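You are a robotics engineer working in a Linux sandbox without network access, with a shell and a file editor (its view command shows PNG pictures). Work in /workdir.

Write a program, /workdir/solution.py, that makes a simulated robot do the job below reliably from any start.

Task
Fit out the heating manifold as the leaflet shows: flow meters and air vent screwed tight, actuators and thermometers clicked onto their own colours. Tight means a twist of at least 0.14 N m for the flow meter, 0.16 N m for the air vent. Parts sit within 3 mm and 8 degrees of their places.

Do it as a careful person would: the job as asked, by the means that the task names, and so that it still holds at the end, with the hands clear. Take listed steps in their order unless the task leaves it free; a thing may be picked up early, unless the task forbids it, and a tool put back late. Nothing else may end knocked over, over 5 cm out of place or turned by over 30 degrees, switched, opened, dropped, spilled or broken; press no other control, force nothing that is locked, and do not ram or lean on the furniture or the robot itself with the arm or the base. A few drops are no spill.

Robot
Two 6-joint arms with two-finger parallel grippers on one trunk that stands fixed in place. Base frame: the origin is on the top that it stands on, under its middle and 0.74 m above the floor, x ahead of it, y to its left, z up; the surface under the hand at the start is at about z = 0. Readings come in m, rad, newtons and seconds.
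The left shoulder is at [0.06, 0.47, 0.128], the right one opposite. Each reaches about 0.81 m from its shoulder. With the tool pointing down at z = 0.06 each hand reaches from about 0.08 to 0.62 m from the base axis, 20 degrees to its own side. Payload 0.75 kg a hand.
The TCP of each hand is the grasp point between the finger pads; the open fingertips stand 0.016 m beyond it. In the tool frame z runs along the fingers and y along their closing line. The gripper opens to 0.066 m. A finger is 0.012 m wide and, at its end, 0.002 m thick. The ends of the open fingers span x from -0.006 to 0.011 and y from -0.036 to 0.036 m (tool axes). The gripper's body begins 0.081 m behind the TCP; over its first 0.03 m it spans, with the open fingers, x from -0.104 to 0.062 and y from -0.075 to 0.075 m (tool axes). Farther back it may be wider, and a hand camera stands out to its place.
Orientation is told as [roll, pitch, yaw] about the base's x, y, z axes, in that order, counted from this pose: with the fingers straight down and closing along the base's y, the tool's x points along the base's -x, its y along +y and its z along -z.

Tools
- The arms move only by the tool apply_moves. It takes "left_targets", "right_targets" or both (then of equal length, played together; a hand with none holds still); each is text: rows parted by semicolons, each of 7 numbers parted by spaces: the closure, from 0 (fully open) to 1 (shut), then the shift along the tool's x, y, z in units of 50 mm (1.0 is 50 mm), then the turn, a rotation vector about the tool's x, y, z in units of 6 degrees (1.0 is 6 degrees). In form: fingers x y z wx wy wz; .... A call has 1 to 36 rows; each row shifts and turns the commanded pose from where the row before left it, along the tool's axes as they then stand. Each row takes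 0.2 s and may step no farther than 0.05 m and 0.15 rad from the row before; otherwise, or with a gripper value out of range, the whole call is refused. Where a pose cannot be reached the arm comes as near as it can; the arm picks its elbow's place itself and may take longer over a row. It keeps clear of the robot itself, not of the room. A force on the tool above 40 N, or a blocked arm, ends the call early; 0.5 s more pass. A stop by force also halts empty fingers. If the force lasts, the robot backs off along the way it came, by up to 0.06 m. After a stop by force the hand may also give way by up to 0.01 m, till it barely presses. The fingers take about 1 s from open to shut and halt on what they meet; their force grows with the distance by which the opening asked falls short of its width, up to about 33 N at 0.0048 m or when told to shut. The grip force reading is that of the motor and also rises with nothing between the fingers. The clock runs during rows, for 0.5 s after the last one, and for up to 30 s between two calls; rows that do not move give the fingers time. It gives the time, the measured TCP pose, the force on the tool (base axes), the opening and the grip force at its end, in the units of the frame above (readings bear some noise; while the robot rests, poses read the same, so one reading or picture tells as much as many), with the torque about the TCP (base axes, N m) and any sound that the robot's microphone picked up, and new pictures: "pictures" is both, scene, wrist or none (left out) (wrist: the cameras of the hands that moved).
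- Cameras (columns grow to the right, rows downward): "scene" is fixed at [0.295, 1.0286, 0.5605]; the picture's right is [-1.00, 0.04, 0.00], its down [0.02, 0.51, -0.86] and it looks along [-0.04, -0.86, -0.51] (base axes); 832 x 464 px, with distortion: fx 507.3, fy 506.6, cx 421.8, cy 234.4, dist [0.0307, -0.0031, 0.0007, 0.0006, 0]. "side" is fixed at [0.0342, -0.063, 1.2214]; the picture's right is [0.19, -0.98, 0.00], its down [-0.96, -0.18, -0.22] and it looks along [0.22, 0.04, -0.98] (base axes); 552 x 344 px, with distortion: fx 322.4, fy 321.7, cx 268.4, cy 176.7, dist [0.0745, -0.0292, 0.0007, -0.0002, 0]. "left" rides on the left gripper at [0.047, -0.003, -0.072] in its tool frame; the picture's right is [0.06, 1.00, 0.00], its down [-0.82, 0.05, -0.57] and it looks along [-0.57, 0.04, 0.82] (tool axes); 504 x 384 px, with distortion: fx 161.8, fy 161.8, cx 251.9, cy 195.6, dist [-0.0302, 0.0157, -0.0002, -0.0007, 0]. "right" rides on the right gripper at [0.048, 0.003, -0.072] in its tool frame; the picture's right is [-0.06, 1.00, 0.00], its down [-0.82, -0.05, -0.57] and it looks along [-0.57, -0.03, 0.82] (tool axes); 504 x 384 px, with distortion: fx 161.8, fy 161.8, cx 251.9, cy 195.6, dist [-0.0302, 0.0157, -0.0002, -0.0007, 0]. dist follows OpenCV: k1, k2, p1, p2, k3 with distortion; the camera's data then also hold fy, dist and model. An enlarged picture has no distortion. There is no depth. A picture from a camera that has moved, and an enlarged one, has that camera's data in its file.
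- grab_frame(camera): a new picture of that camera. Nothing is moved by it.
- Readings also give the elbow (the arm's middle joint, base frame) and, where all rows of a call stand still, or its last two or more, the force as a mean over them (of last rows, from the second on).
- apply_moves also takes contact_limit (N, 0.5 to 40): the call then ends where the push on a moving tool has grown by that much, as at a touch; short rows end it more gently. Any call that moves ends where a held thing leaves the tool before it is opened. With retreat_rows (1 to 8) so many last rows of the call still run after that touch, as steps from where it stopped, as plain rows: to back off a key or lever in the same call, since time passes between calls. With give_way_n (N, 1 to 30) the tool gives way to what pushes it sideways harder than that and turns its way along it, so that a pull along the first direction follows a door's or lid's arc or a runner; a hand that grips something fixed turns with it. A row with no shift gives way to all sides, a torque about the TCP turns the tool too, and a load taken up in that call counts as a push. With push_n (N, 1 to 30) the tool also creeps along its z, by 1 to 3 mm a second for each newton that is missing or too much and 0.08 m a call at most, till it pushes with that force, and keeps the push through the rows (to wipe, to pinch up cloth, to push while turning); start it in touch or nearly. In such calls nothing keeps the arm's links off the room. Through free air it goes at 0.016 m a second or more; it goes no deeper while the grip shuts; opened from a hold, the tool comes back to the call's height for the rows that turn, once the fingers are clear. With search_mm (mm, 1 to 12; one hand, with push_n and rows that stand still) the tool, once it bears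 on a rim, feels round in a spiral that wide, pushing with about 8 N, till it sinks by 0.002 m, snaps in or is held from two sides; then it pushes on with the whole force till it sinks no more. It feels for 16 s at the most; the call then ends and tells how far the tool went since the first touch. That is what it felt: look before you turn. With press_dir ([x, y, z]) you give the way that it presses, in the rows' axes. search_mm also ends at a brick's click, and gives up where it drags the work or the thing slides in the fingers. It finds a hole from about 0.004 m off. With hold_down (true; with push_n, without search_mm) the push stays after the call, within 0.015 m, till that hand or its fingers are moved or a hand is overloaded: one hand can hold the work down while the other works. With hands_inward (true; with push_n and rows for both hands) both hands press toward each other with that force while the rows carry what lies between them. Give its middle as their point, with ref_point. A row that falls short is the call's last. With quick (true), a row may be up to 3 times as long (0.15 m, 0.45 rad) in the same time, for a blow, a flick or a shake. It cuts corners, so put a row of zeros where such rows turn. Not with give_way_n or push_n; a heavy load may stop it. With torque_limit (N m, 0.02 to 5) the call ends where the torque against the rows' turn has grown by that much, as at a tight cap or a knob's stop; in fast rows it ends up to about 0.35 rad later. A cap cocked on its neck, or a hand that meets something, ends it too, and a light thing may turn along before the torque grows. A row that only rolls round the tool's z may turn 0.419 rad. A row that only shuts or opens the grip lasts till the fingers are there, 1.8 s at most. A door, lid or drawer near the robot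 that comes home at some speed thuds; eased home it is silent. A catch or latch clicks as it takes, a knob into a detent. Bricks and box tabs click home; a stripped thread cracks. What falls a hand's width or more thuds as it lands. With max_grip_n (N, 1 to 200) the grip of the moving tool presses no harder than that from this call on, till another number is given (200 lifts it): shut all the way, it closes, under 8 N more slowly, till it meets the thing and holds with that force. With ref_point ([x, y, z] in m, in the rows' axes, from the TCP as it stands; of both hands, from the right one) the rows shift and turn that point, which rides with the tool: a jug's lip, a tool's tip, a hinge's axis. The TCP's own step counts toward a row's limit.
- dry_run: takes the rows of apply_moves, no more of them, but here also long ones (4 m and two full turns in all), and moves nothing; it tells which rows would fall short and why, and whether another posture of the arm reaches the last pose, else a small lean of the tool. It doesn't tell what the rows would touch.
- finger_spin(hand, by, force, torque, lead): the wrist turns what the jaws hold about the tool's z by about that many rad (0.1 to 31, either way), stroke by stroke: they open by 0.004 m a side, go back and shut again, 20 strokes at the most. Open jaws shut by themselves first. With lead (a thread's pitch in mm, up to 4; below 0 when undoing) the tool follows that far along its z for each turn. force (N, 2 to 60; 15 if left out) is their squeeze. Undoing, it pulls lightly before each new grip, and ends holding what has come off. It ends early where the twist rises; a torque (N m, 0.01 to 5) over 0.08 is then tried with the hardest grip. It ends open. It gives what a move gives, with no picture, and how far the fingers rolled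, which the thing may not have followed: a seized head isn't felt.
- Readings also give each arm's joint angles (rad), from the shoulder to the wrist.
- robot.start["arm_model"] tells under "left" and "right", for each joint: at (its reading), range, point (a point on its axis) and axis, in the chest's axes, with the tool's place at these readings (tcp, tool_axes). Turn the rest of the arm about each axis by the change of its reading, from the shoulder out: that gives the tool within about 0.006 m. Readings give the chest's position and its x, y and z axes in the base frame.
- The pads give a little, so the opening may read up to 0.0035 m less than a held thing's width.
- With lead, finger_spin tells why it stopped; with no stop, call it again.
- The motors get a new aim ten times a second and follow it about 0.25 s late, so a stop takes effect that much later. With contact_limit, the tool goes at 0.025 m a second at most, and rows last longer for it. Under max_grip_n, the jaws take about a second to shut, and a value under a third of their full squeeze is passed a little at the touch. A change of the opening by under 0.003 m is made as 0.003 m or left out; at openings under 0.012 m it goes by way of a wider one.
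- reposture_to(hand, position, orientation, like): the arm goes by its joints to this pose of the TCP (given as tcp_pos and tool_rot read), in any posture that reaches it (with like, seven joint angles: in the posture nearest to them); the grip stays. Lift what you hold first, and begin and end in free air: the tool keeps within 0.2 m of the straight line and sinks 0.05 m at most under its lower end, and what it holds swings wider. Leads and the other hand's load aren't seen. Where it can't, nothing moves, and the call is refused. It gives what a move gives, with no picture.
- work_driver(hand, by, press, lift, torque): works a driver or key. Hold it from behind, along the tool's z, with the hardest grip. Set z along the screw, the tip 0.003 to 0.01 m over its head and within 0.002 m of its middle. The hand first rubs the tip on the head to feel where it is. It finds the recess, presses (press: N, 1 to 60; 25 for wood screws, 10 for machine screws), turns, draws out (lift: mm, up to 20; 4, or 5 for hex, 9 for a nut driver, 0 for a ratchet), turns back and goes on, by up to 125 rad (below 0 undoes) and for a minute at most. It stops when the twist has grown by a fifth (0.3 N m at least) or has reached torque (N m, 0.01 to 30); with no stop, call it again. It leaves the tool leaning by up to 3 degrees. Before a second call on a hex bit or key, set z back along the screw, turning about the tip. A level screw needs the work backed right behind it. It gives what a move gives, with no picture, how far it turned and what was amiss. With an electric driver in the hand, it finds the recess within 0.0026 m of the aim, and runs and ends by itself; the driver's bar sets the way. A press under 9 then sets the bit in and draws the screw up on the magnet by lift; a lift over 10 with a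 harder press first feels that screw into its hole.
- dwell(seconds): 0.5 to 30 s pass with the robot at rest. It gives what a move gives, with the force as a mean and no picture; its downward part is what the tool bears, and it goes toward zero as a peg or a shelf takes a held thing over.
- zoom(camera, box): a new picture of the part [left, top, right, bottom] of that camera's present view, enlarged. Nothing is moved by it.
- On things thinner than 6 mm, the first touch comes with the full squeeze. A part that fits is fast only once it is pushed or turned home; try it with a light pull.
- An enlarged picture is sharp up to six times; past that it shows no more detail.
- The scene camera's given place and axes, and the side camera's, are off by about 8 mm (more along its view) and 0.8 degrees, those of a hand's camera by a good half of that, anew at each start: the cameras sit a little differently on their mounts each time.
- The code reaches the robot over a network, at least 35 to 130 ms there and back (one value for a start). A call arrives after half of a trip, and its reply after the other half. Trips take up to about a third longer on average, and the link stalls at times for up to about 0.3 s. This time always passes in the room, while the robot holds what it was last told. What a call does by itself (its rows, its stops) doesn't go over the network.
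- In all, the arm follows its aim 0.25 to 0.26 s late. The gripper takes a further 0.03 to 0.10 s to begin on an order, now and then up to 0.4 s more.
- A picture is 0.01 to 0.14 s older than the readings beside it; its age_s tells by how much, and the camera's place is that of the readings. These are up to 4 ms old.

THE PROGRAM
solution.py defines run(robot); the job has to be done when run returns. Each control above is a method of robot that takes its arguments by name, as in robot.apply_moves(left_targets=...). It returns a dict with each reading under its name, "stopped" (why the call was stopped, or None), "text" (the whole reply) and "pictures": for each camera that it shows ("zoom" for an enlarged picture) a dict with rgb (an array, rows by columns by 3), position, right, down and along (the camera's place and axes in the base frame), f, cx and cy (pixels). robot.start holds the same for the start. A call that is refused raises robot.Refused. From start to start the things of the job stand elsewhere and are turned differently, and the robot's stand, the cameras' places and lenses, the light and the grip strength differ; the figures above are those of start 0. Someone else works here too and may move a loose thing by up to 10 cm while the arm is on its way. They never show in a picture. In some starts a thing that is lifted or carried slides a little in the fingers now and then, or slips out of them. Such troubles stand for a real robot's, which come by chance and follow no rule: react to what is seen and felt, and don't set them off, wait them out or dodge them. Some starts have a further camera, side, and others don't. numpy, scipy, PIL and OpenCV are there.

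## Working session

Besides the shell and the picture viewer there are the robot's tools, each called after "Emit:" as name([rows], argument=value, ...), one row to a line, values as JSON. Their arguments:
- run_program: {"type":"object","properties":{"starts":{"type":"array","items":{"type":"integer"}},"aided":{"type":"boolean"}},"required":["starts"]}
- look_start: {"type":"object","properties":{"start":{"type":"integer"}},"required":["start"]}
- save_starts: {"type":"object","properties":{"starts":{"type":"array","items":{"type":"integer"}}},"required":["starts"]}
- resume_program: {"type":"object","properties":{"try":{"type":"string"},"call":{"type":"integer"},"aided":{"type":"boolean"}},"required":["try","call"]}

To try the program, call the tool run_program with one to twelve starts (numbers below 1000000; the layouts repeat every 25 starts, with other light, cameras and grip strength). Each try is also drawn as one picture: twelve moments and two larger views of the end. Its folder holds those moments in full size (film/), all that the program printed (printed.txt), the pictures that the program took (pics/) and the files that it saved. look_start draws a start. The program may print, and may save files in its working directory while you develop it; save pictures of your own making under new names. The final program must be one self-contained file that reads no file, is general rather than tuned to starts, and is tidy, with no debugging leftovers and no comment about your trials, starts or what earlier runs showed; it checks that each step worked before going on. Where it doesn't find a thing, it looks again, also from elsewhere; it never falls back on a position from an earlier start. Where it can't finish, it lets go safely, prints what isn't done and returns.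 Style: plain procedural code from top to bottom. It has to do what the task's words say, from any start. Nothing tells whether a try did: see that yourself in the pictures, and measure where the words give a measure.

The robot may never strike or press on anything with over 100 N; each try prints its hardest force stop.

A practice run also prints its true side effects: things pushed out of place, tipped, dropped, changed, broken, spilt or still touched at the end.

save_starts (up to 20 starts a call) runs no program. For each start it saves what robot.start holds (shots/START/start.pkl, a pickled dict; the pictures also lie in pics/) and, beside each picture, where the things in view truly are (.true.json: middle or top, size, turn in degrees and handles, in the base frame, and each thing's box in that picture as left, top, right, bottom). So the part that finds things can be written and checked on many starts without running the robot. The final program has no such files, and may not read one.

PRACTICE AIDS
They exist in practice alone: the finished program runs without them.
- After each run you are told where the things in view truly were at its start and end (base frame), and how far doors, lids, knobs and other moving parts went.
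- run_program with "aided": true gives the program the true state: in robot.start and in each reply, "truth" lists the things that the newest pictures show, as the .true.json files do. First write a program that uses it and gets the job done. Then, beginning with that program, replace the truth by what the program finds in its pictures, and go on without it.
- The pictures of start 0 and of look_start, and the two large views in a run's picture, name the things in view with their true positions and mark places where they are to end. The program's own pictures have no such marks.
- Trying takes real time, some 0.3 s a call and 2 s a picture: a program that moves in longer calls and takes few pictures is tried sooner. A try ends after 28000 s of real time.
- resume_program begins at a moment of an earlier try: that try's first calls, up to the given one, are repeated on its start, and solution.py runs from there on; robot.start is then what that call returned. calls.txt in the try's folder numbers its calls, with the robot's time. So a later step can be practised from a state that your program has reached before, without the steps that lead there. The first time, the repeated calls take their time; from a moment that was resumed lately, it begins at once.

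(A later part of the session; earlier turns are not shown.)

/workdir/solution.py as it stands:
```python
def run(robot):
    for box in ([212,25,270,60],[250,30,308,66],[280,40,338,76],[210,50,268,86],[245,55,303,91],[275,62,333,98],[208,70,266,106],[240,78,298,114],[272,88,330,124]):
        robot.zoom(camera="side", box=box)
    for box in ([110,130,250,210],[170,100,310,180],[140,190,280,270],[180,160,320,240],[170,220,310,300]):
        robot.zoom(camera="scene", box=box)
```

View /tmp/m0.png

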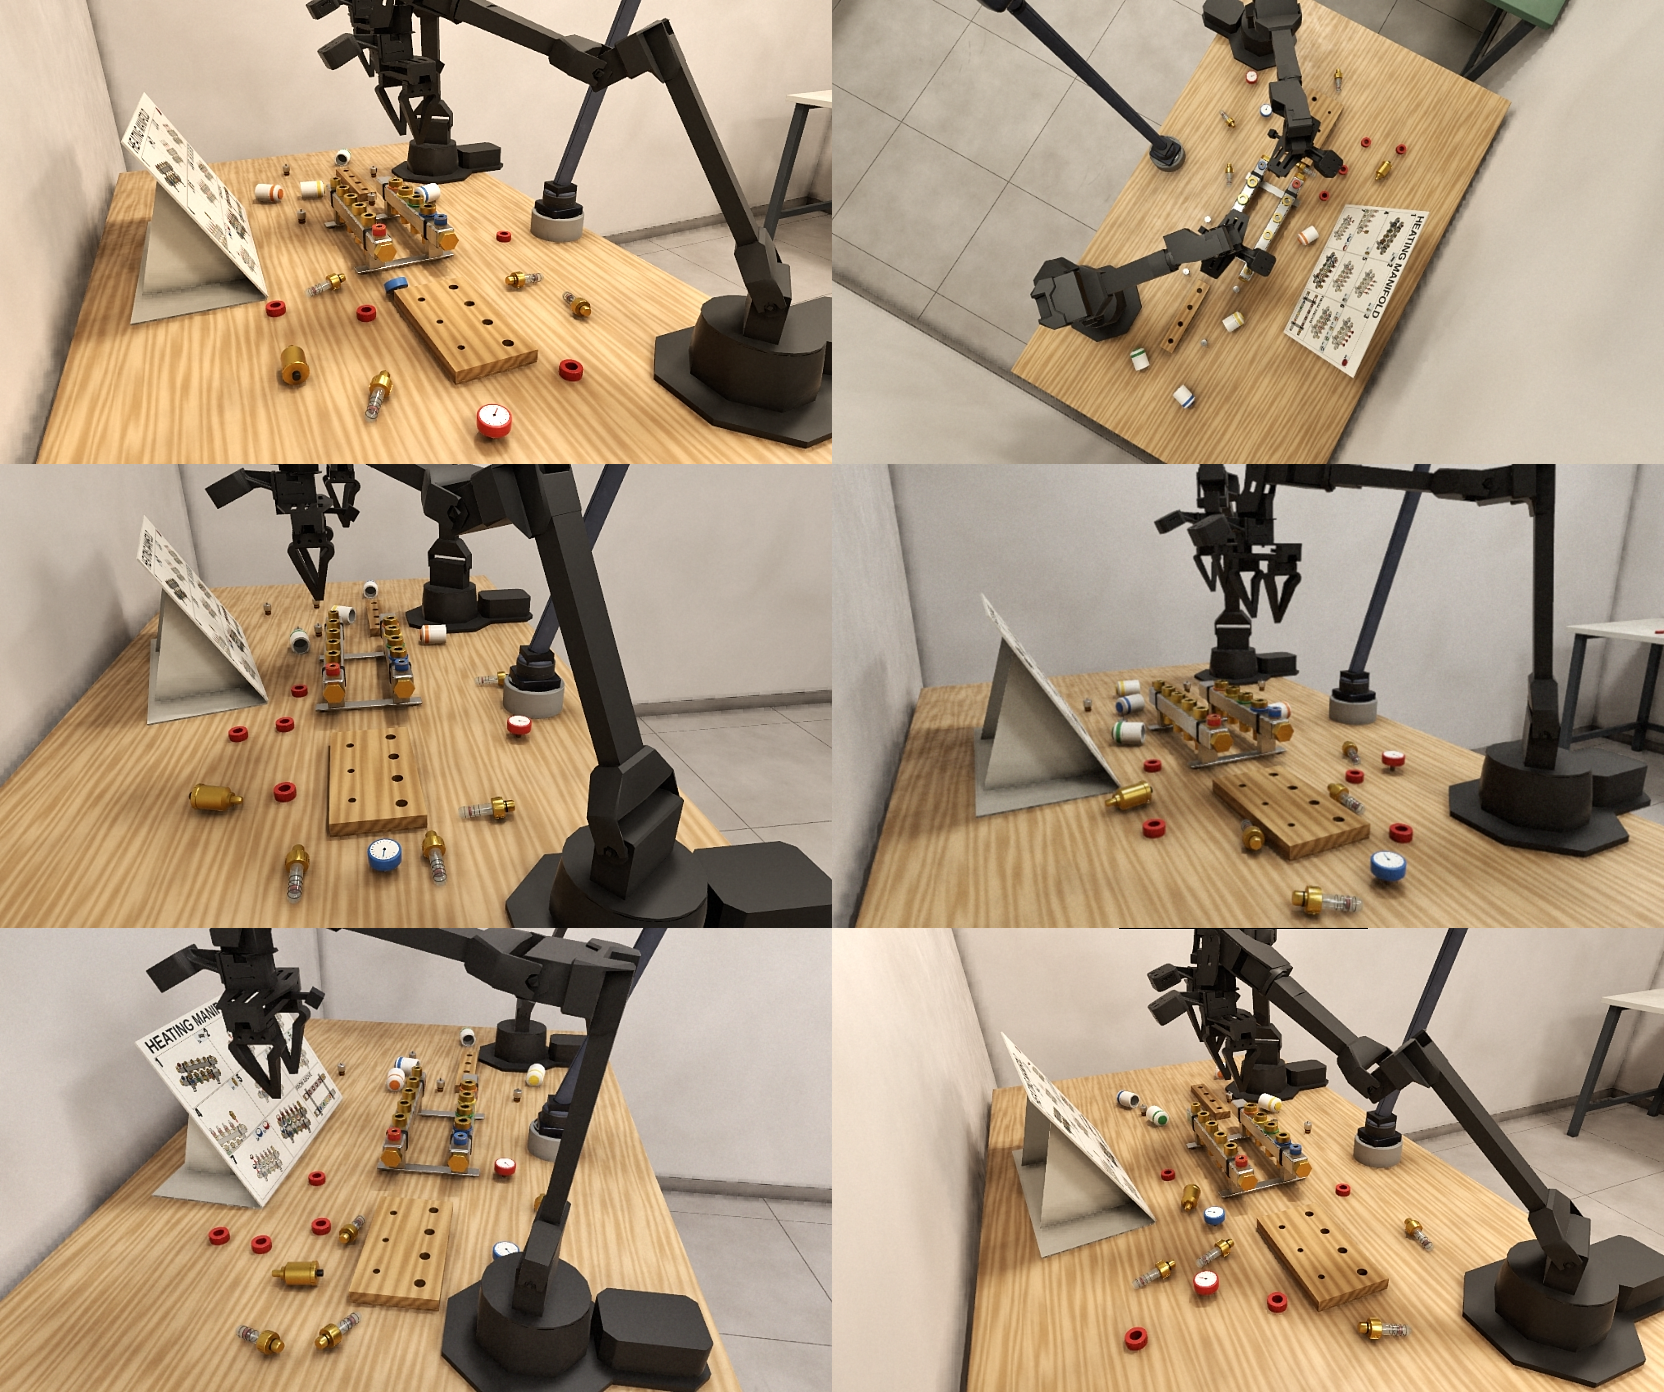

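View /tmp/m1.png

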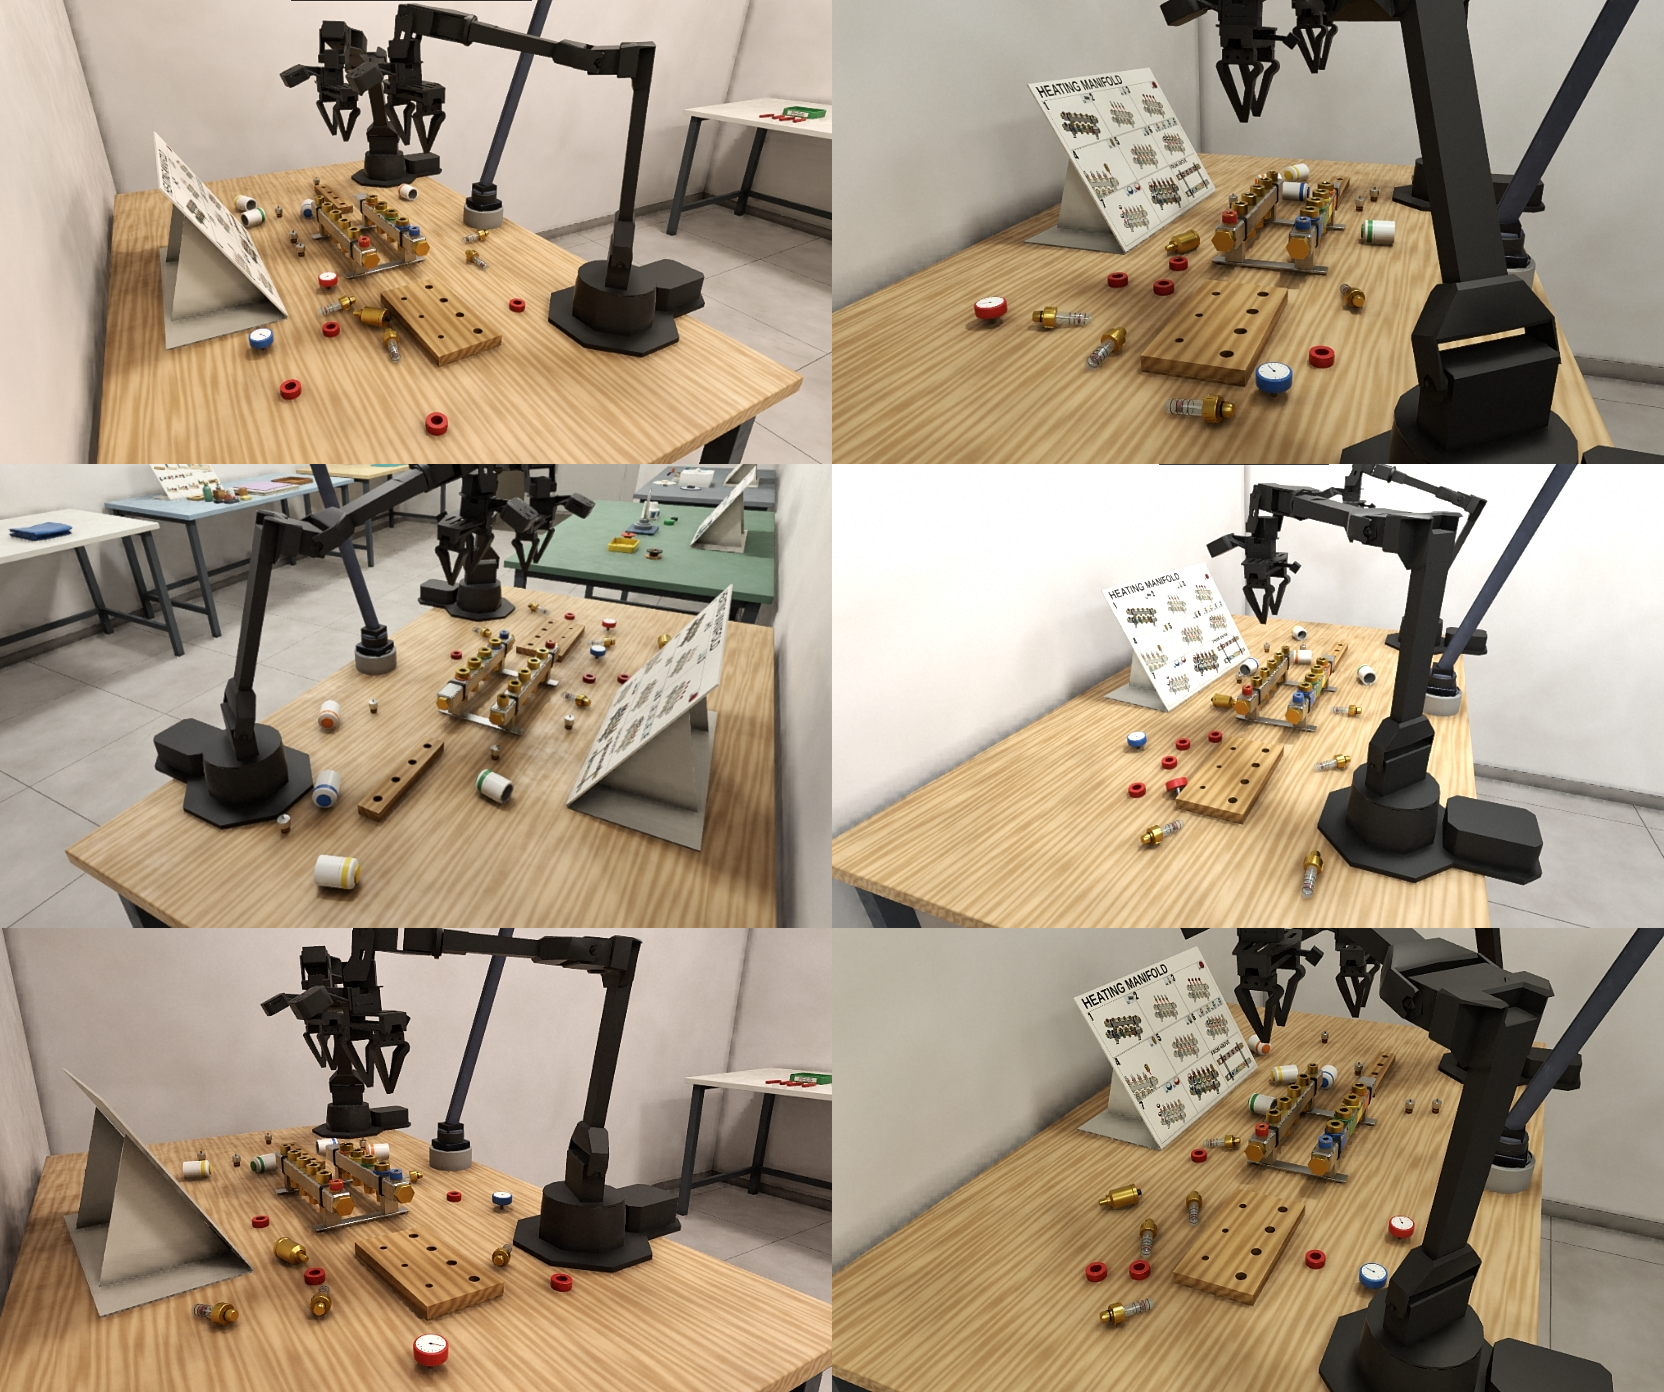

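```bash
cd /workdir; python3 - <<'EOF'
import cv2, numpy as np
ims=[cv2.imread(f'runs/003_start0/pics/{i:03d}_zoom.png') for i in range(1,10)]
g=np.vstack([np.hstack(ims[3*r:3*r+3]) for r in range(3)])
cv2.imwrite('/tmp/a.png',g)
ims=[cv2.imread(f'runs/003_start0/pics/{i:03d}_zoom.png') for i in range(11,15)]
g=np.vstack([np.hstack(ims[2*r:2*r+2]) for r in range(2)])
cv2.imwrite('/tmp/b.png',g)
import pickle
ims=[]
for s in range(1,13):
    d=pickle.load(open(f'shots/{s}/start.pkl','rb'))
    ims.append(d['pictures']['side']['rgb'])
g=np.vstack([np.hstack(ims[3*r:3*r+3]) for r in range(4)])
cv2.imwrite('/tmp/c.png',g[...,::-1])
EOF
```

```text
(no output)
```

View /tmp/a.png

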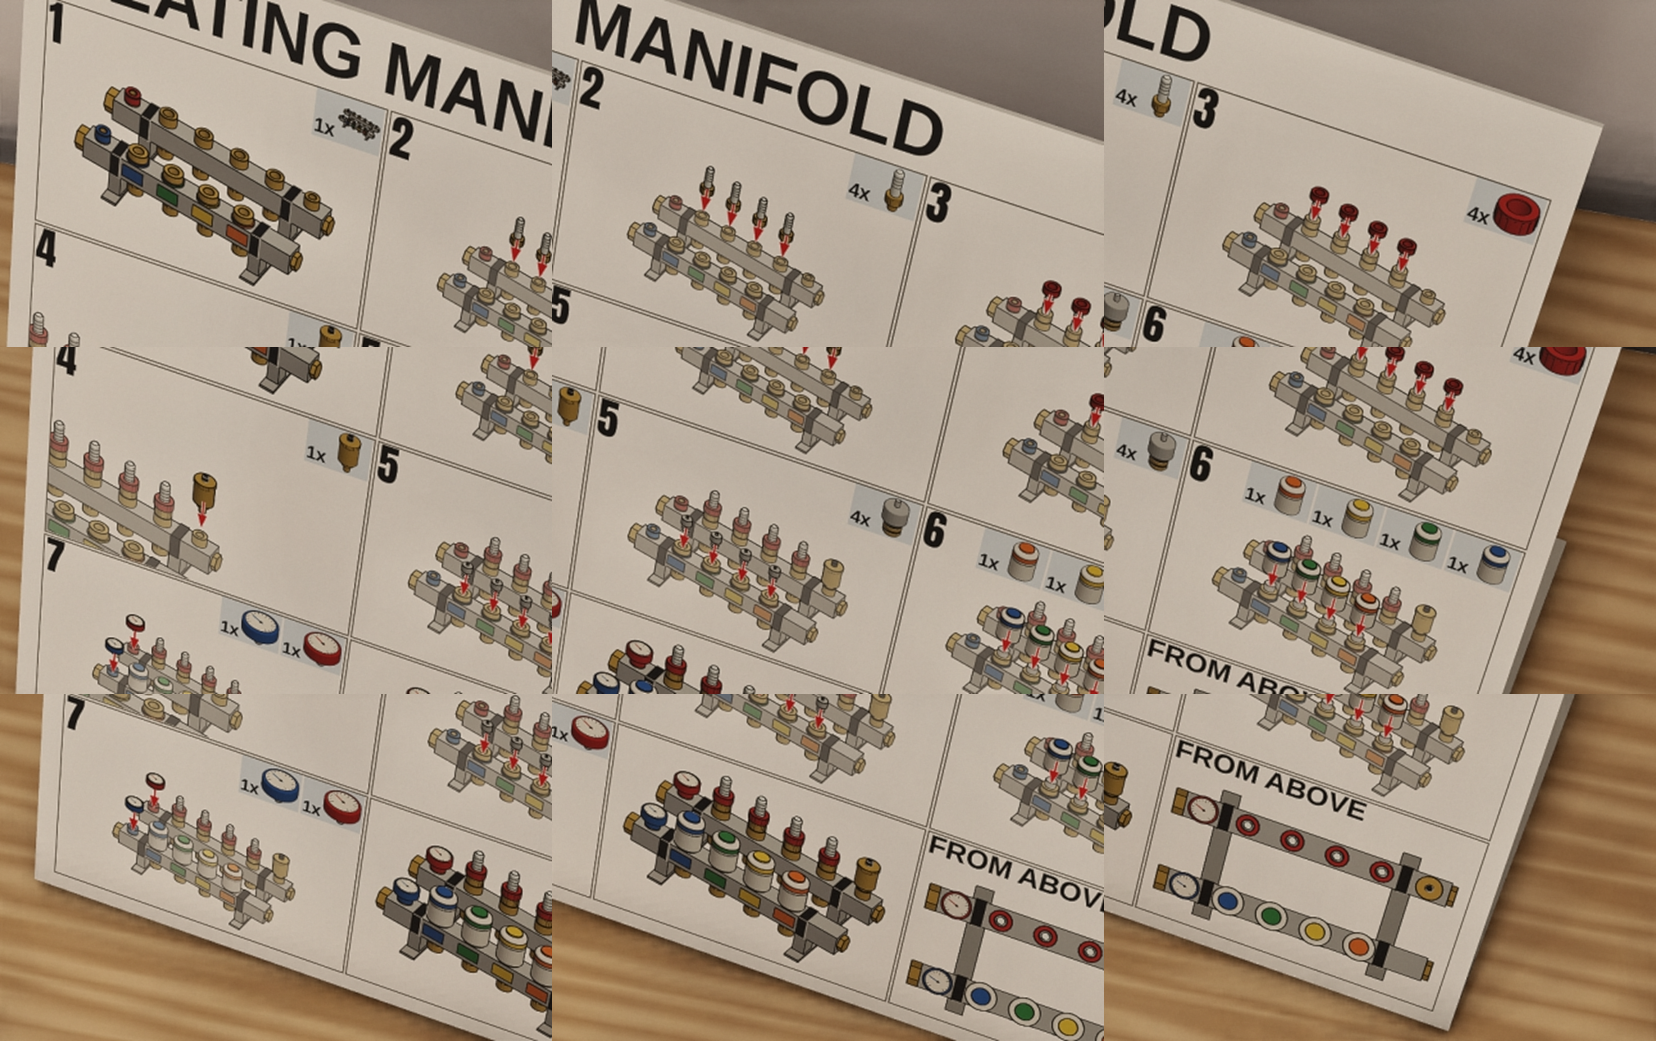

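View /tmp/b.png

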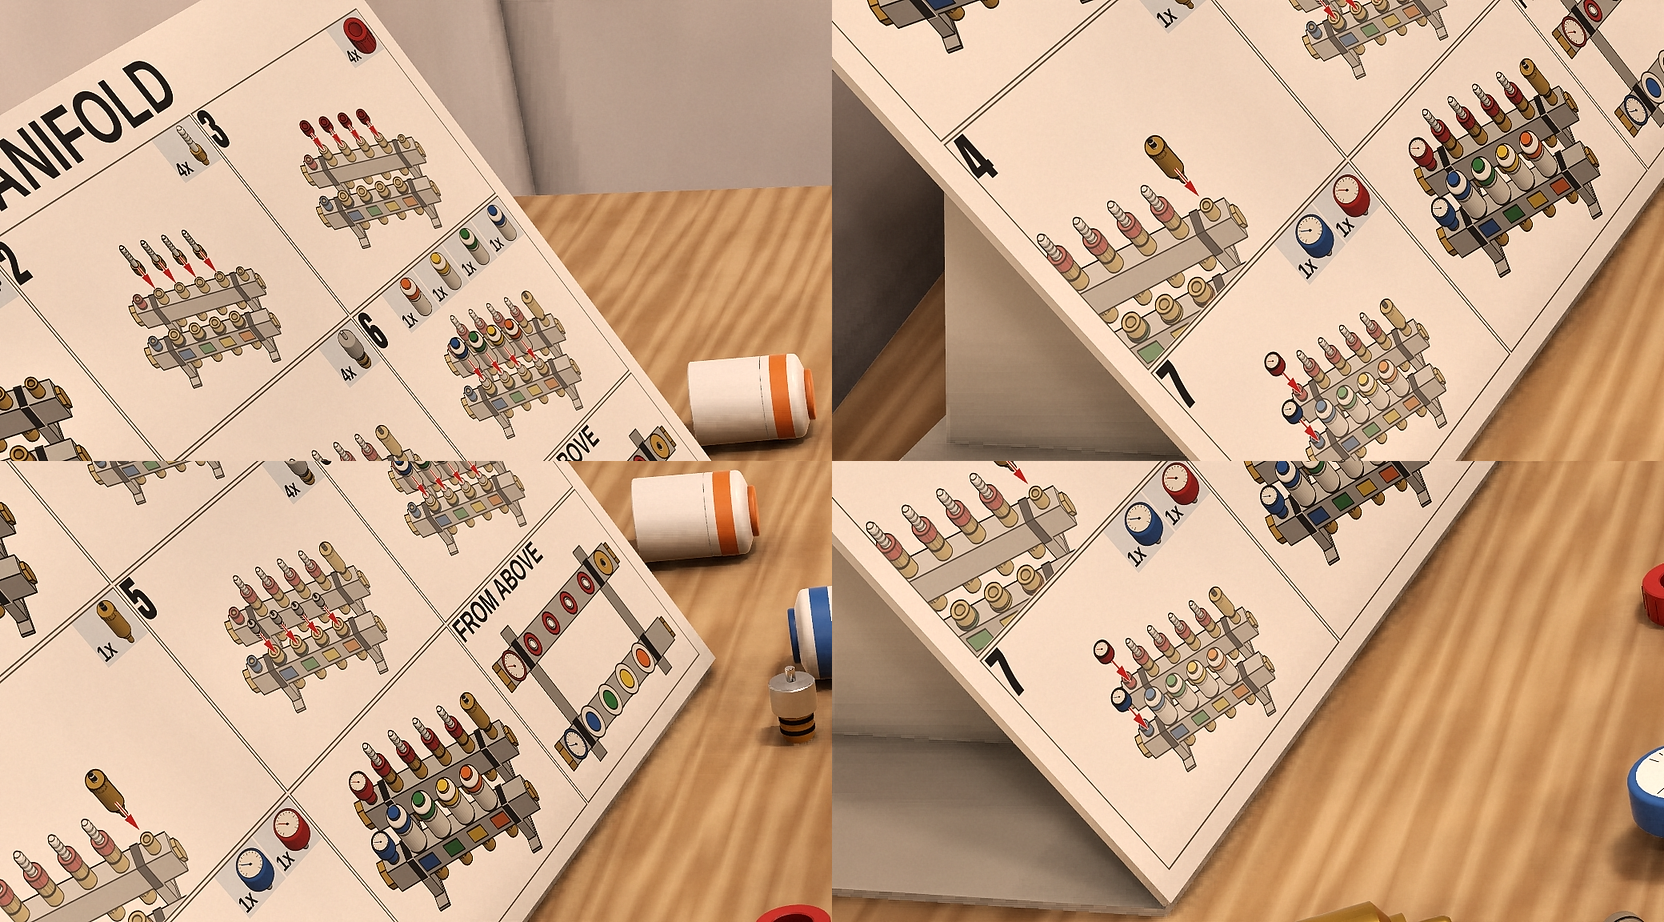

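View /tmp/c.png

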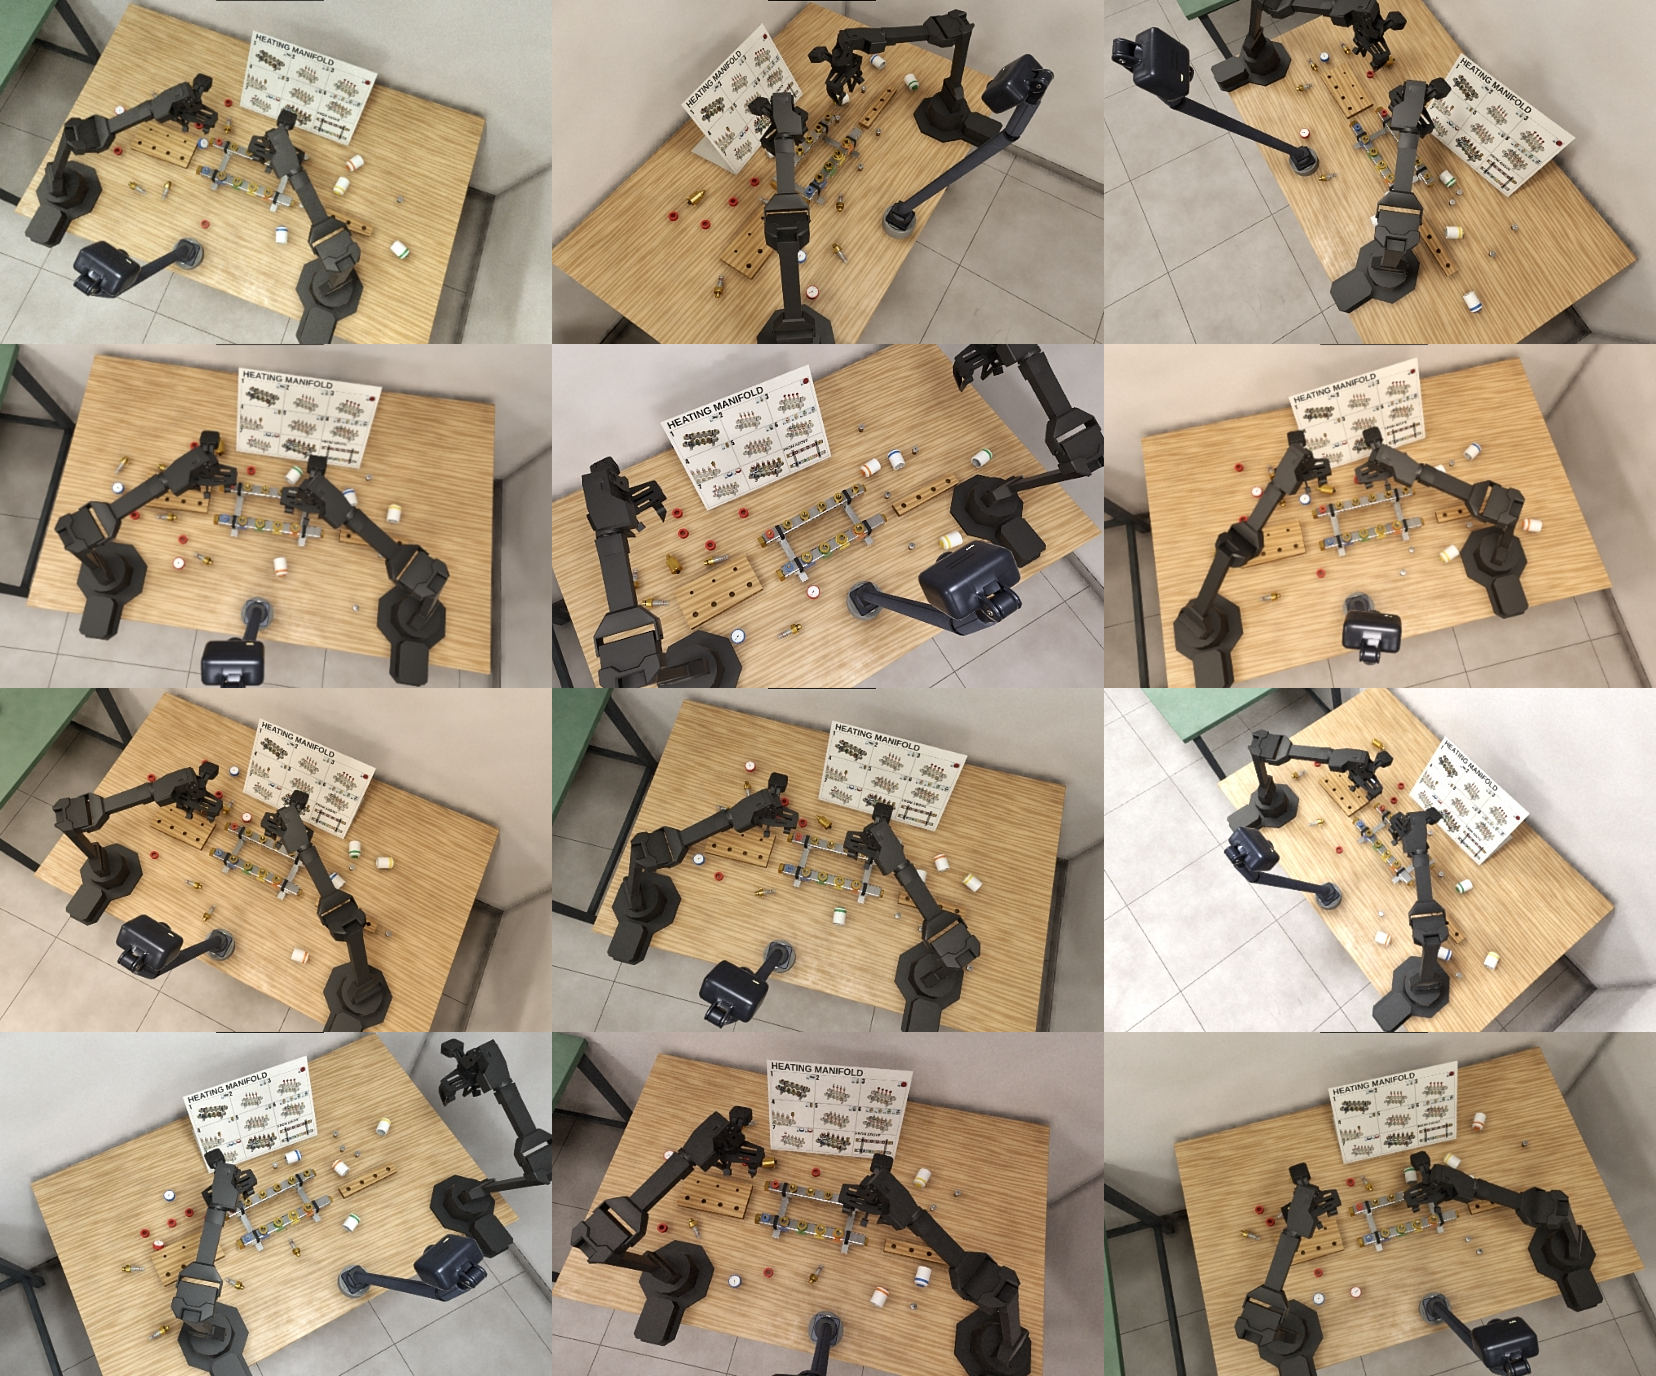

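```bash
cd /workdir; python3 - <<'EOF'
import json, glob, collections
names=collections.Counter()
ex={}
for s in range(13):
    seen={}
    for f in glob.glob(f'shots/{s}/pics/*.true.json'):
        d=json.load(open(f))
        for t in d['things']:
            names[t['name']]+=1; ex[t['name']]=t
            seen[(t['name'],tuple(t.get('centre',())))]=t
    print(s,len(seen), ' '.join(f"{k[0].split()[0][:3]}({k[1][0]:.2f},{k[1][1]:.2f},t{v.get('tilt')})" for k,v in sorted(seen.items())))
print(names)
for k,v in ex.items(): print(v)
import pickle
d=pickle.load(open('shots/1/start.pkl','rb')); print(d.keys())
EOF
python3 -c "
import importlib
for m in ['torch','sklearn','numba','matplotlib','skimage','mujoco','jax','cffi']:
    try: importlib.import_module(m); print(m,'ok')
    except Exception as e: print(m,'no')
"; which gcc g++ cc; python3 --version; lscpu | grep -E 'Model name|Flags' | cut -c1-600
```

```text
0 16 blu(0.48,-0.12,t90) flo(0.45,0.34,t98) flo(0.45,0.40,t98) flo(0.52,0.45,t98) flo(0.59,0.47,t98) gre(0.36,-0.34,t90) loc(0.12,0.31,t0) loc(0.22,0.45,t0) loc(0.47,0.12,t0) loc(0.49,0.55,t0) ora(0.57,-0.25,t90) val(0.14,-0.27,t0) val(0.19,-0.07,t0) val(0.43,-0.18,t0) val(0.50,-0.06,t0) yel(0.11,-0.01,t90)
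1 16 blu(0.17,-0.27,t90) flo(0.15,0.26,t98) flo(0.17,0.16,t98) flo(0.48,0.05,t98) flo(0.48,0.34,t98) gre(0.26,-0.65,t90) loc(0.11,-0.01,t0) loc(0.25,0.38,t0) loc(0.44,0.15,t0) loc(0.56,0.09,t0) ora(0.49,-0.42,t90) val(0.22,-0.49,t0) val(0.29,-0.30,t0) val(0.42,-0.60,t0) val(0.45,-0.25,t0) yel(0.40,-0.40,t90)
2 16 blu(0.40,-0.58,t90) flo(0.10,0.18,t98) flo(0.19,0.04,t98) flo(0.34,0.46,t98) flo(0.38,0.16,t98) gre(0.23,-0.55,t90) loc(0.47,0.12,t0) loc(0.48,0.22,t0) loc(0.50,0.33,t0) loc(0.60,0.36,t0) ora(0.48,-0.01,t90) val(0.20,-0.11,t0) val(0.23,-0.28,t0) val(0.37,-0.42,t0) val(0.38,-0.25,t0) yel(0.41,-0.33,t90)
3 16 blu(0.24,-0.70,t90) flo(0.04,-0.09,t98) flo(0.15,0.28,t98) flo(0.22,0.36,t98) flo(0.37,0.36,t98) gre(0.41,-0.32,t90) loc(0.40,-0.11,t0) loc(0.40,0.20,t0) loc(0.41,0.02,t0) loc(0.48,0.04,t0) ora(0.12,-0.32,t90) val(0.37,-0.40,t0) val(0.38,-0.61,t0) val(0.41,-0.38,t0) val(0.50,-0.58,t0) yel(0.32,-0.49,t90)
4 16 blu(0.42,-0.24,t90) flo(0.15,0.20,t98) flo(0.27,0.34,t98) flo(0.42,0.52,t98) flo(0.43,0.37,t97) gre(0.47,-0.06,t90) loc(0.20,0.27,t0) loc(0.26,0.44,t0) loc(0.47,0.09,t0) loc(0.53,0.29,t0) ora(0.15,-0.05,t90) val(0.06,-0.30,t0) val(0.24,-0.36,t0) val(0.46,-0.12,t0) val(0.49,-0.30,t0) yel(0.38,-0.39,t90)
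5 16 blu(0.33,-0.32,t90) flo(0.03,0.22,t98) flo(0.29,0.50,t98) flo(0.32,0.30,t98) flo(0.38,0.52,t98) gre(0.20,-0.56,t90) loc(0.36,0.30,t0) loc(0.41,0.17,t0) loc(0.44,0.35,t0) loc(0.51,0.34,t0) ora(0.34,-0.23,t90) val(0.07,-0.20,t0) val(0.24,-0.23,t0) val(0.33,-0.39,t0) val(0.48,-0.29,t0) yel(0.03,-0.31,t90)
6 16 blu(0.44,-0.52,t90) flo(0.11,0.27,t98) flo(0.28,0.41,t98) flo(0.43,0.18,t98) flo(0.53,0.19,t98) gre(0.39,-0.37,t90) loc(0.14,0.09,t0) loc(0.39,0.31,t0) loc(0.44,-0.10,t0) loc(0.58,0.29,t0) ora(0.13,-0.62,t90) val(0.08,-0.17,t0) val(0.14,-0.21,t0) val(0.18,-0.42,t0) val(0.41,-0.43,t0) yel(0.10,-0.33,t90)
7 16 blu(0.38,-0.26,t90) flo(0.08,0.09,t98) flo(0.15,0.19,t98) flo(0.43,0.37,t98) flo(0.47,0.22,t98) gre(0.51,-0.27,t90) loc(0.18,0.37,t0) loc(0.45,0.54,t0) loc(0.50,0.28,t0) loc(0.60,0.39,t0) ora(0.09,-0.26,t90) val(0.28,-0.49,t0) val(0.45,-0.29,t0) val(0.46,-0.11,t0) val(0.46,-0.03,t0) yel(0.52,-0.39,t90)
8 16 blu(0.36,-0.38,t90) flo(0.19,0.10,t98) flo(0.30,0.40,t98) flo(0.44,0.32,t98) flo(0.53,0.27,t98) gre(0.17,-0.15,t90) loc(0.20,0.27,t0) loc(0.45,0.14,t0) loc(0.46,0.05,t0) loc(0.52,0.13,t0) ora(0.44,-0.44,t90) val(0.12,-0.58,t0) val(0.20,-0.42,t0) val(0.22,-0.34,t0) val(0.47,-0.28,t0) yel(0.39,-0.55,t90)
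9 16 blu(0.20,-0.44,t90) flo(0.15,0.29,t98) flo(0.23,0.52,t98) flo(0.45,0.37,t98) flo(0.47,0.06,t98) gre(0.43,-0.30,t90) loc(0.15,0.13,t0) loc(0.33,0.52,t0) loc(0.47,0.17,t0) loc(0.54,0.20,t0) ora(0.06,-0.26,t90) val(0.12,-0.18,t0) val(0.19,-0.53,t0) val(0.40,-0.20,t0) val(0.48,-0.04,t0) yel(0.32,-0.56,t90)
10 16 blu(0.48,-0.05,t90) flo(0.15,0.61,t98) flo(0.17,0.34,t98) flo(0.19,0.11,t98) flo(0.37,0.61,t98) gre(0.17,-0.10,t90) loc(0.42,0.32,t0) loc(0.46,0.44,t0) loc(0.47,0.37,t0) loc(0.47,0.53,t0) ora(0.37,-0.17,t90) val(0.39,-0.25,t0) val(0.43,-0.22,t0) val(0.48,0.03,t0) val(0.49,-0.23,t0) yel(0.44,-0.40,t90)
11 16 blu(0.21,-0.25,t90) flo(0.15,0.06,t98) flo(0.21,0.46,t98) flo(0.48,0.45,t98) flo(0.61,0.41,t98) gre(0.39,-0.18,t90) loc(0.12,0.20,t0) loc(0.19,0.56,t0) loc(0.47,0.38,t0) loc(0.48,0.14,t0) ora(0.13,-0.14,t90) val(0.12,-0.24,t0) val(0.31,-0.44,t0) val(0.44,-0.26,t0) val(0.50,-0.33,t0) yel(0.53,-0.21,t90)
12 16 blu(0.38,-0.25,t90) flo(0.41,0.52,t98) flo(0.43,0.29,t98) flo(0.46,0.38,t98) flo(0.48,0.09,t98) gre(0.46,-0.07,t90) loc(0.22,0.33,t0) loc(0.44,0.44,t0) loc(0.49,0.47,t0) loc(0.50,0.14,t0) ora(0.59,-0.37,t90) val(0.14,-0.20,t0) val(0.18,-0.18,t0) val(0.33,-0.33,t0) val(0.46,-0.50,t0) yel(0.47,-0.23,t90)
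Counter({'locking collar': 208, 'valve insert': 208, 'flow meter': 208, 'yellow actuator': 52, 'blue actuator': 52, 'green actuator': 52, 'orange actuator': 52})
{'name': 'locking collar', 'centre': [0.493, 0.47, 0.007], 'size': [0.028, 0.028, 0.013], 'yaw': -107.0, 'tilt': 0, 'foot_top_z': [0.0, 0.013], 'box': [304, 181, 315, 191]}
{'name': 'valve insert', 'centre': [0.458, -0.498, 0.016], 'size': [0.019, 0.019, 0.032], 'yaw': -59.0, 'tilt': 0, 'foot_top_z': [0.0, 0.032]}
{'name': 'yellow actuator', 'centre': [0.472, -0.226, 0.02], 'size': [0.039, 0.039, 0.055], 'yaw': 37.0, 'tilt': 90, 'foot_top_z': [0.0, 0.039], 'box': [1, 137, 52, 165]}
{'name': 'blue actuator', 'centre': [0.38, -0.246, 0.02], 'size': [0.039, 0.039, 0.055], 'yaw': 93.0, 'tilt': 90, 'foot_top_z': [0.0, 0.039], 'box': [-22, 93, 9, 117]}
{'name': 'green actuator', 'centre': [0.461, -0.069, 0.02], 'size': [0.039, 0.039, 0.055], 'yaw': -8.0, 'tilt': 90, 'foot_top_z': [0.0, 0.039], 'box': [88, 143, 115, 169]}
{'name': 'orange actuator', 'centre': [0.586, -0.37, 0.02], 'size': [0.039, 0.039, 0.055], 'yaw': 145.0, 'tilt': 90, 'foot_top_z': [0.0, 0.039]}
{'name': 'flow meter', 'centre': [0.434, 0.291, 0.011], 'size': [0.025, 0.025, 0.069], 'yaw': 116.0, 'tilt': 98, 'foot_top_z': [-0.006, 0.028], 'box': [238, 154, 264, 168]}
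dict_keys(['stopped', 'text', 'time_s', 'left_tcp_pos', 'left_tool_rot', 'left_contact_force', 'left_moment', 'left_finger_gap', 'left_gripper_force', 'left_joint angles', 'left_elbow', 'right_tcp_pos', 'right_tool_rot', 'right_contact_force', 'right_moment', 'right_finger_gap', 'right_gripper_force', 'right_joint angles', 'right_elbow', 'chest position', 'chest axes', 'pictures', 'arm_model'])
torch no
sklearn no
numba no
matplotlib no
skimage no
mujoco ok
jax no
cffi no
Python 3.13.15which: no gcc in (/usr/local/sbin:/usr/local/bin:/usr/sbin:/usr/bin:/sbin:/bin)
which: no g++ in (/usr/local/sbin:/usr/local/bin:/usr/sbin:/usr/bin:/sbin:/bin)
which: no cc in (/usr/local/sbin:/usr/local/bin:/usr/sbin:/usr/bin:/sbin:/bin)
bash: lscpu: command not found
```

```bash
mkdir -p /workdir/dev; cd /workdir; cat > dev/base0.py <<'EOF'
import numpy as np, pickle, time, os, sys
from scipy.spatial.transform import Rotation as Rot
R0=np.diag([-1.,1,-1])
def rpy(a): return Rot.from_euler('xyz',a).as_matrix()@R0
def rv(v): return Rot.from_rotvec(v).as_matrix()
def lg(R): return Rot.from_matrix(R).as_rotvec()
S={}
LOG=[]
def rec(tag,r,**k):
    d={x:y for x,y in r.items() if x!='pictures'}
    d['pics']={c:{a:b for a,b in p.items() if a!='rgb'} for c,p in r.get('pictures',{}).items()}
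    d['tag']=tag; d.update(k); d['cmd']={h:(S[h][0].copy(),S[h][1].copy()) for h in ('left','right')}
    LOG.append(d); pickle.dump(LOG,open('log.pkl','wb'))
def init(robot):
    S['robot']=robot; S['r']=robot.start
    for h in ('left','right'):
        S[h]=[np.array(robot.start[h+'_tcp_pos']),rpy(robot.start[h+'_tool_rot']),0.]
    rec('start',robot.start)
def meas(h):
    return np.array(S['r'][h+'_tcp_pos']),rpy(S['r'][h+'_tool_rot'])
def rows_to(h,p,R,g,step=.04,rstep=.13,still=0):
    p0,Ra,_=S[h]
    w=lg(Ra.T@R); n=max(1,int(np.ceil(max(np.linalg.norm(p-p0)/step,np.linalg.norm(w)/rstep))))
    rows=[]
    for i in range(n):
        Ri=Ra@rv(w*i/n)
        rows.append([g,*(Ri.T@(p-p0)/n/.05),*(w/n/np.radians(6))])
    rows+=[[g,0,0,0,0,0,0]]*still
    return '; '.join(' '.join(f'{v:.5f}' for v in r) for r in rows)
def move(h,p=None,R=None,g=None,step=.04,rstep=.13,still=0,tag='move',**k):
    p=S[h][0] if p is None else np.array(p,float); R=S[h][1] if R is None else R; g=S[h][2] if g is None else g
    t=time.time()
    r=S['robot'].apply_moves(**{h+'_targets':rows_to(h,p,R,g,step,rstep,still)},**k)
    S[h]=[p,R,g]; S['r']=r; rec(tag,r,hand=h)
    pm,Rm=meas(h)
    print(tag,h,'t',r['time_s'],'cmd',p.round(4),'err',((pm-p)*1000).round(1),np.degrees(lg(Rm@R.T)).round(2),'F',r[h+'_contact_force'],'gap',r[h+'_finger_gap'],r['stopped'],f'{time.time()-t:.1f}s')
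    return r
def zoom(cam,box,tag='zoom'):
    r=S['robot'].zoom(camera=cam,box=[int(b) for b in box]); rec(tag,r,cam=cam,box=box); return r['pictures']['zoom']
EOF
cat dev/base0.py > solution.py; cat >> solution.py <<'EOF'
def run(robot):
    init(robot)
    print(os.getcwd(), sys.version, os.path.exists('/workdir/dev'))
    h='left'
    r=move(h); print(r['text'])
    move(h); move(h)
    p=np.array([.30,.35,.25]); R=rpy([0,0,0])
    move(h,p,R); move(h); move(h)
    for d in ([.002,0,0],[.004,0,0],[.006,0,0],[.004,0,0],[.002,0,0],[0,0,0],[0,.002,0],[0,.004,0],[0,.006,0],[0,.004,0],[0,.002,0],[0,0,0],[0,0,.002],[0,0,.004],[0,0,.006],[0,0,.004],[0,0,.002],[0,0,0]):
        move(h,p+d)
    for q,a in (([.30,.35,.2],[0,.5,0]),([.45,.4,.15],[0,.5,0]),([.45,.4,.15],[0,0,0]),([.45,.4,.15],[0,0,-.8]),([.3,.1,.2],[0,0,-.8]),([.3,.05,.2],[0,.4,-.8]),([.4,.05,.15],[0,0,-.8]),([.4,.0,.15],[0,-.7,-.9]),([.3,.35,.25],[0,0,0])):
        r=move(h,q,rpy(a),pictures='wrist')
    print(r['text'])
    h='right'
    for q,a in (([.30,-.35,.2],[0,.5,0]),([.45,-.2,.15],[0,.5,.5]),([.45,-.2,.15],[0,0,0.5]),([.3,-.05,.2],[0,.4,.8]),([.35,-.05,.15],[0,0,.8]),([.3,-.35,.25],[0,0,0])):
        r=move(h,q,rpy(a),pictures='wrist')
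    r=robot.zoom(camera='right',box=[150,100,350,250]); print(r['text'], r.keys(), {k:v for k,v in r['pictures']['zoom'].items() if k!='rgb'})
    r=robot.dry_run(left_targets='0 -5 -9 0 0 0 0'); print(r)
EOF
```

```text
(no output)
```

Emit:
run_program(starts=[0], aided=true)

```text
start 0: the program ran to its end; ended at 47 s after 41 calls; force stops 0; side effects: none; picture: runs/004_start0/film.png
truly, at the start (base frame, m): locking collar middle [0.122, 0.311, 0.007], turned -149.0 degrees; locking collar middle [0.475, 0.118, 0.007], turned -172.0 degrees; locking collar middle [0.494, 0.55, 0.007], turned -152.0 degrees; locking collar middle [0.22, 0.45, 0.007], turned 14.0 degrees; valve insert middle [0.135, -0.265, 0.016], turned 3.0 degrees; valve insert middle [0.497, -0.056, 0.016], turned -119.0 degrees; valve insert middle [0.194, -0.067, 0.016], turned -173.0 degrees; valve insert middle [0.432, -0.18, 0.016], turned -145.0 degrees; yellow actuator middle [0.113, -0.005, 0.02], turned 128.0 degrees; blue actuator middle [0.478, -0.117, 0.02], turned 9.0 degrees; green actuator middle [0.358, -0.339, 0.02], turned 65.0 degrees; orange actuator middle [0.567, -0.249, 0.02], turned -172.0 degrees; flow meter middle [0.589, 0.471, 0.011], turned 133.0 degrees; flow meter middle [0.517, 0.45, 0.011], turned -41.0 degrees; flow meter middle [0.453, 0.344, 0.011], turned -109.0 degrees; flow meter middle [0.453, 0.397, 0.011], turned 38.0 degrees
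truly, at the end (base frame, m): locking collar middle [0.122, 0.311, 0.007], turned -149.0 degrees; locking collar middle [0.475, 0.118, 0.007], turned -172.0 degrees; locking collar middle [0.494, 0.55, 0.007], turned -152.0 degrees; locking collar middle [0.22, 0.45, 0.007], turned 14.0 degrees; valve insert middle [0.135, -0.265, 0.016], turned 3.0 degrees; valve insert middle [0.497, -0.056, 0.016], turned -119.0 degrees; valve insert middle [0.194, -0.067, 0.016], turned -173.0 degrees; valve insert middle [0.432, -0.18, 0.016], turned -145.0 degrees; yellow actuator middle [0.113, -0.005, 0.02], turned 128.0 degrees; blue actuator middle [0.478, -0.117, 0.02], turned 9.0 degrees; green actuator middle [0.358, -0.339, 0.02], turned 65.0 degrees; orange actuator middle [0.567, -0.249, 0.02], turned -172.0 degrees; flow meter middle [0.589, 0.471, 0.011], turned 133.0 degrees; flow meter middle [0.517, 0.45, 0.011], turned -41.0 degrees; flow meter middle [0.453, 0.344, 0.011], turned -109.0 degrees; flow meter middle [0.453, 0.397, 0.011], turned 38.0 degrees
m here)', 'left hand would fall short': 'row 1 (row 1: the arm is stretched; short by 0.222 m and 0.0 rad; no clear posture reaches the last pose from here)', 'truth': [{'name': 'locking collar', 'centre': [0.122, 0.311, 0.007], 'size': [0.028, 0.028, 0.013], 'yaw': -149.0, 'tilt': 0, 'foot_top_z': [0.0, 0.013]}, {'name': 'locking collar', 'centre': [0.475, 0.118, 0.007], 'size': [0.028, 0.028, 0.013], 'yaw': -172.0, 'tilt': 0, 'foot_top_z': [0.0, 0.013]}, {'name': 'locking collar', 'centre': [0.494, 0.55, 0.007], 'size': [0.028, 0.028, 0.013], 'yaw': -152.0, 'tilt': 0, 'foot_top_z': [0.0, 0.013]}, {'name': 'locking collar', 'centre': [0.22, 0.45, 0.007], 'size': [0.028, 0.028, 0.013], 'yaw': 14.0, 'tilt': 0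, 'foot_top_z': [0.0, 0.013]}, {'name': 'valve insert', 'centre': [0.135, -0.265, 0.016], 'size': [0.019, 0.019, 0.032], 'yaw': 3.0, 'tilt': 0, 'foot_top_z': [0.0, 0.032]}, {'name': 'valve insert', 'centre': [0.497, -0.056, 0.016], 'size': [0.019, 0.019, 0.032], 'yaw': -119.0, 'tilt': 0, 'foot_top_z': [0.0, 0.032]}, {'name': 'valve insert', 'centre': [0.194, -0.067, 0.016], 'size': [0.019, 0.019, 0.032], 'yaw': -173.0, 'tilt': 0, 'foot_top_z': [0.0, 0.032]}, {'name': 'valve insert', 'centre': [0.432, -0.18, 0.016], 'size': [0.019, 0.019, 0.032], 'yaw': -145.0, 'tilt': 0, 'foot_top_z': [0.0, 0.032]}, {'name': 'yellow actuator', 'centre': [0.113, -0.005, 0.02], 'size': [0.039, 0.039, 0.055], 'yaw': 128.0, 'tilt': 90, 'foot_top_z': [0.0, 0.039]}, {'name': 'blue actuator', 'centre': [0.478, -0.117, 0.02], 'size': [0.039, 0.039, 0.055], 'yaw': 9.0, 'tilt': 90, 'foot_top_z': [0.0, 0.039]}, {'name': 'green actuator', 'centre': [0.358, -0.339, 0.02], 'size': [0.039, 0.039, 0.055], 'yaw': 65.0, 'tilt': 90, 'foot_top_z': [0.0, 0.039]}, {'name': 'orange actuator', 'centre': [0.567, -0.249, 0.02], 'size': [0.039, 0.039, 0.055], 'yaw': -172.0, 'tilt': 90, 'foot_top_z': [0.0, 0.039]}, {'name': 'flow meter', 'centre': [0.589, 0.471, 0.011], 'size': [0.025, 0.025, 0.069], 'yaw': 133.0, 'tilt': 98, 'foot_top_z': [-0.008, 0.03]}, {'name': 'flow meter', 'centre': [0.517, 0.45, 0.011], 'size': [0.025, 0.025, 0.069], 'yaw': -41.0, 'tilt': 98, 'foot_top_z': [-0.009, 0.031]}, {'name': 'flow meter', 'centre': [0.453, 0.344, 0.011], 'size': [0.025, 0.025, 0.069], 'yaw': -109.0, 'tilt': 98, 'foot_top_z': [-0.008, 0.03]}, {'name': 'flow meter', 'centre': [0.453, 0.397, 0.011], 'size': [0.025, 0.025, 0.069], 'yaw': 38.0, 'tilt': 98, 'foot_top_z': [-0.008, 0.03]}], 'pictures': {}}
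```

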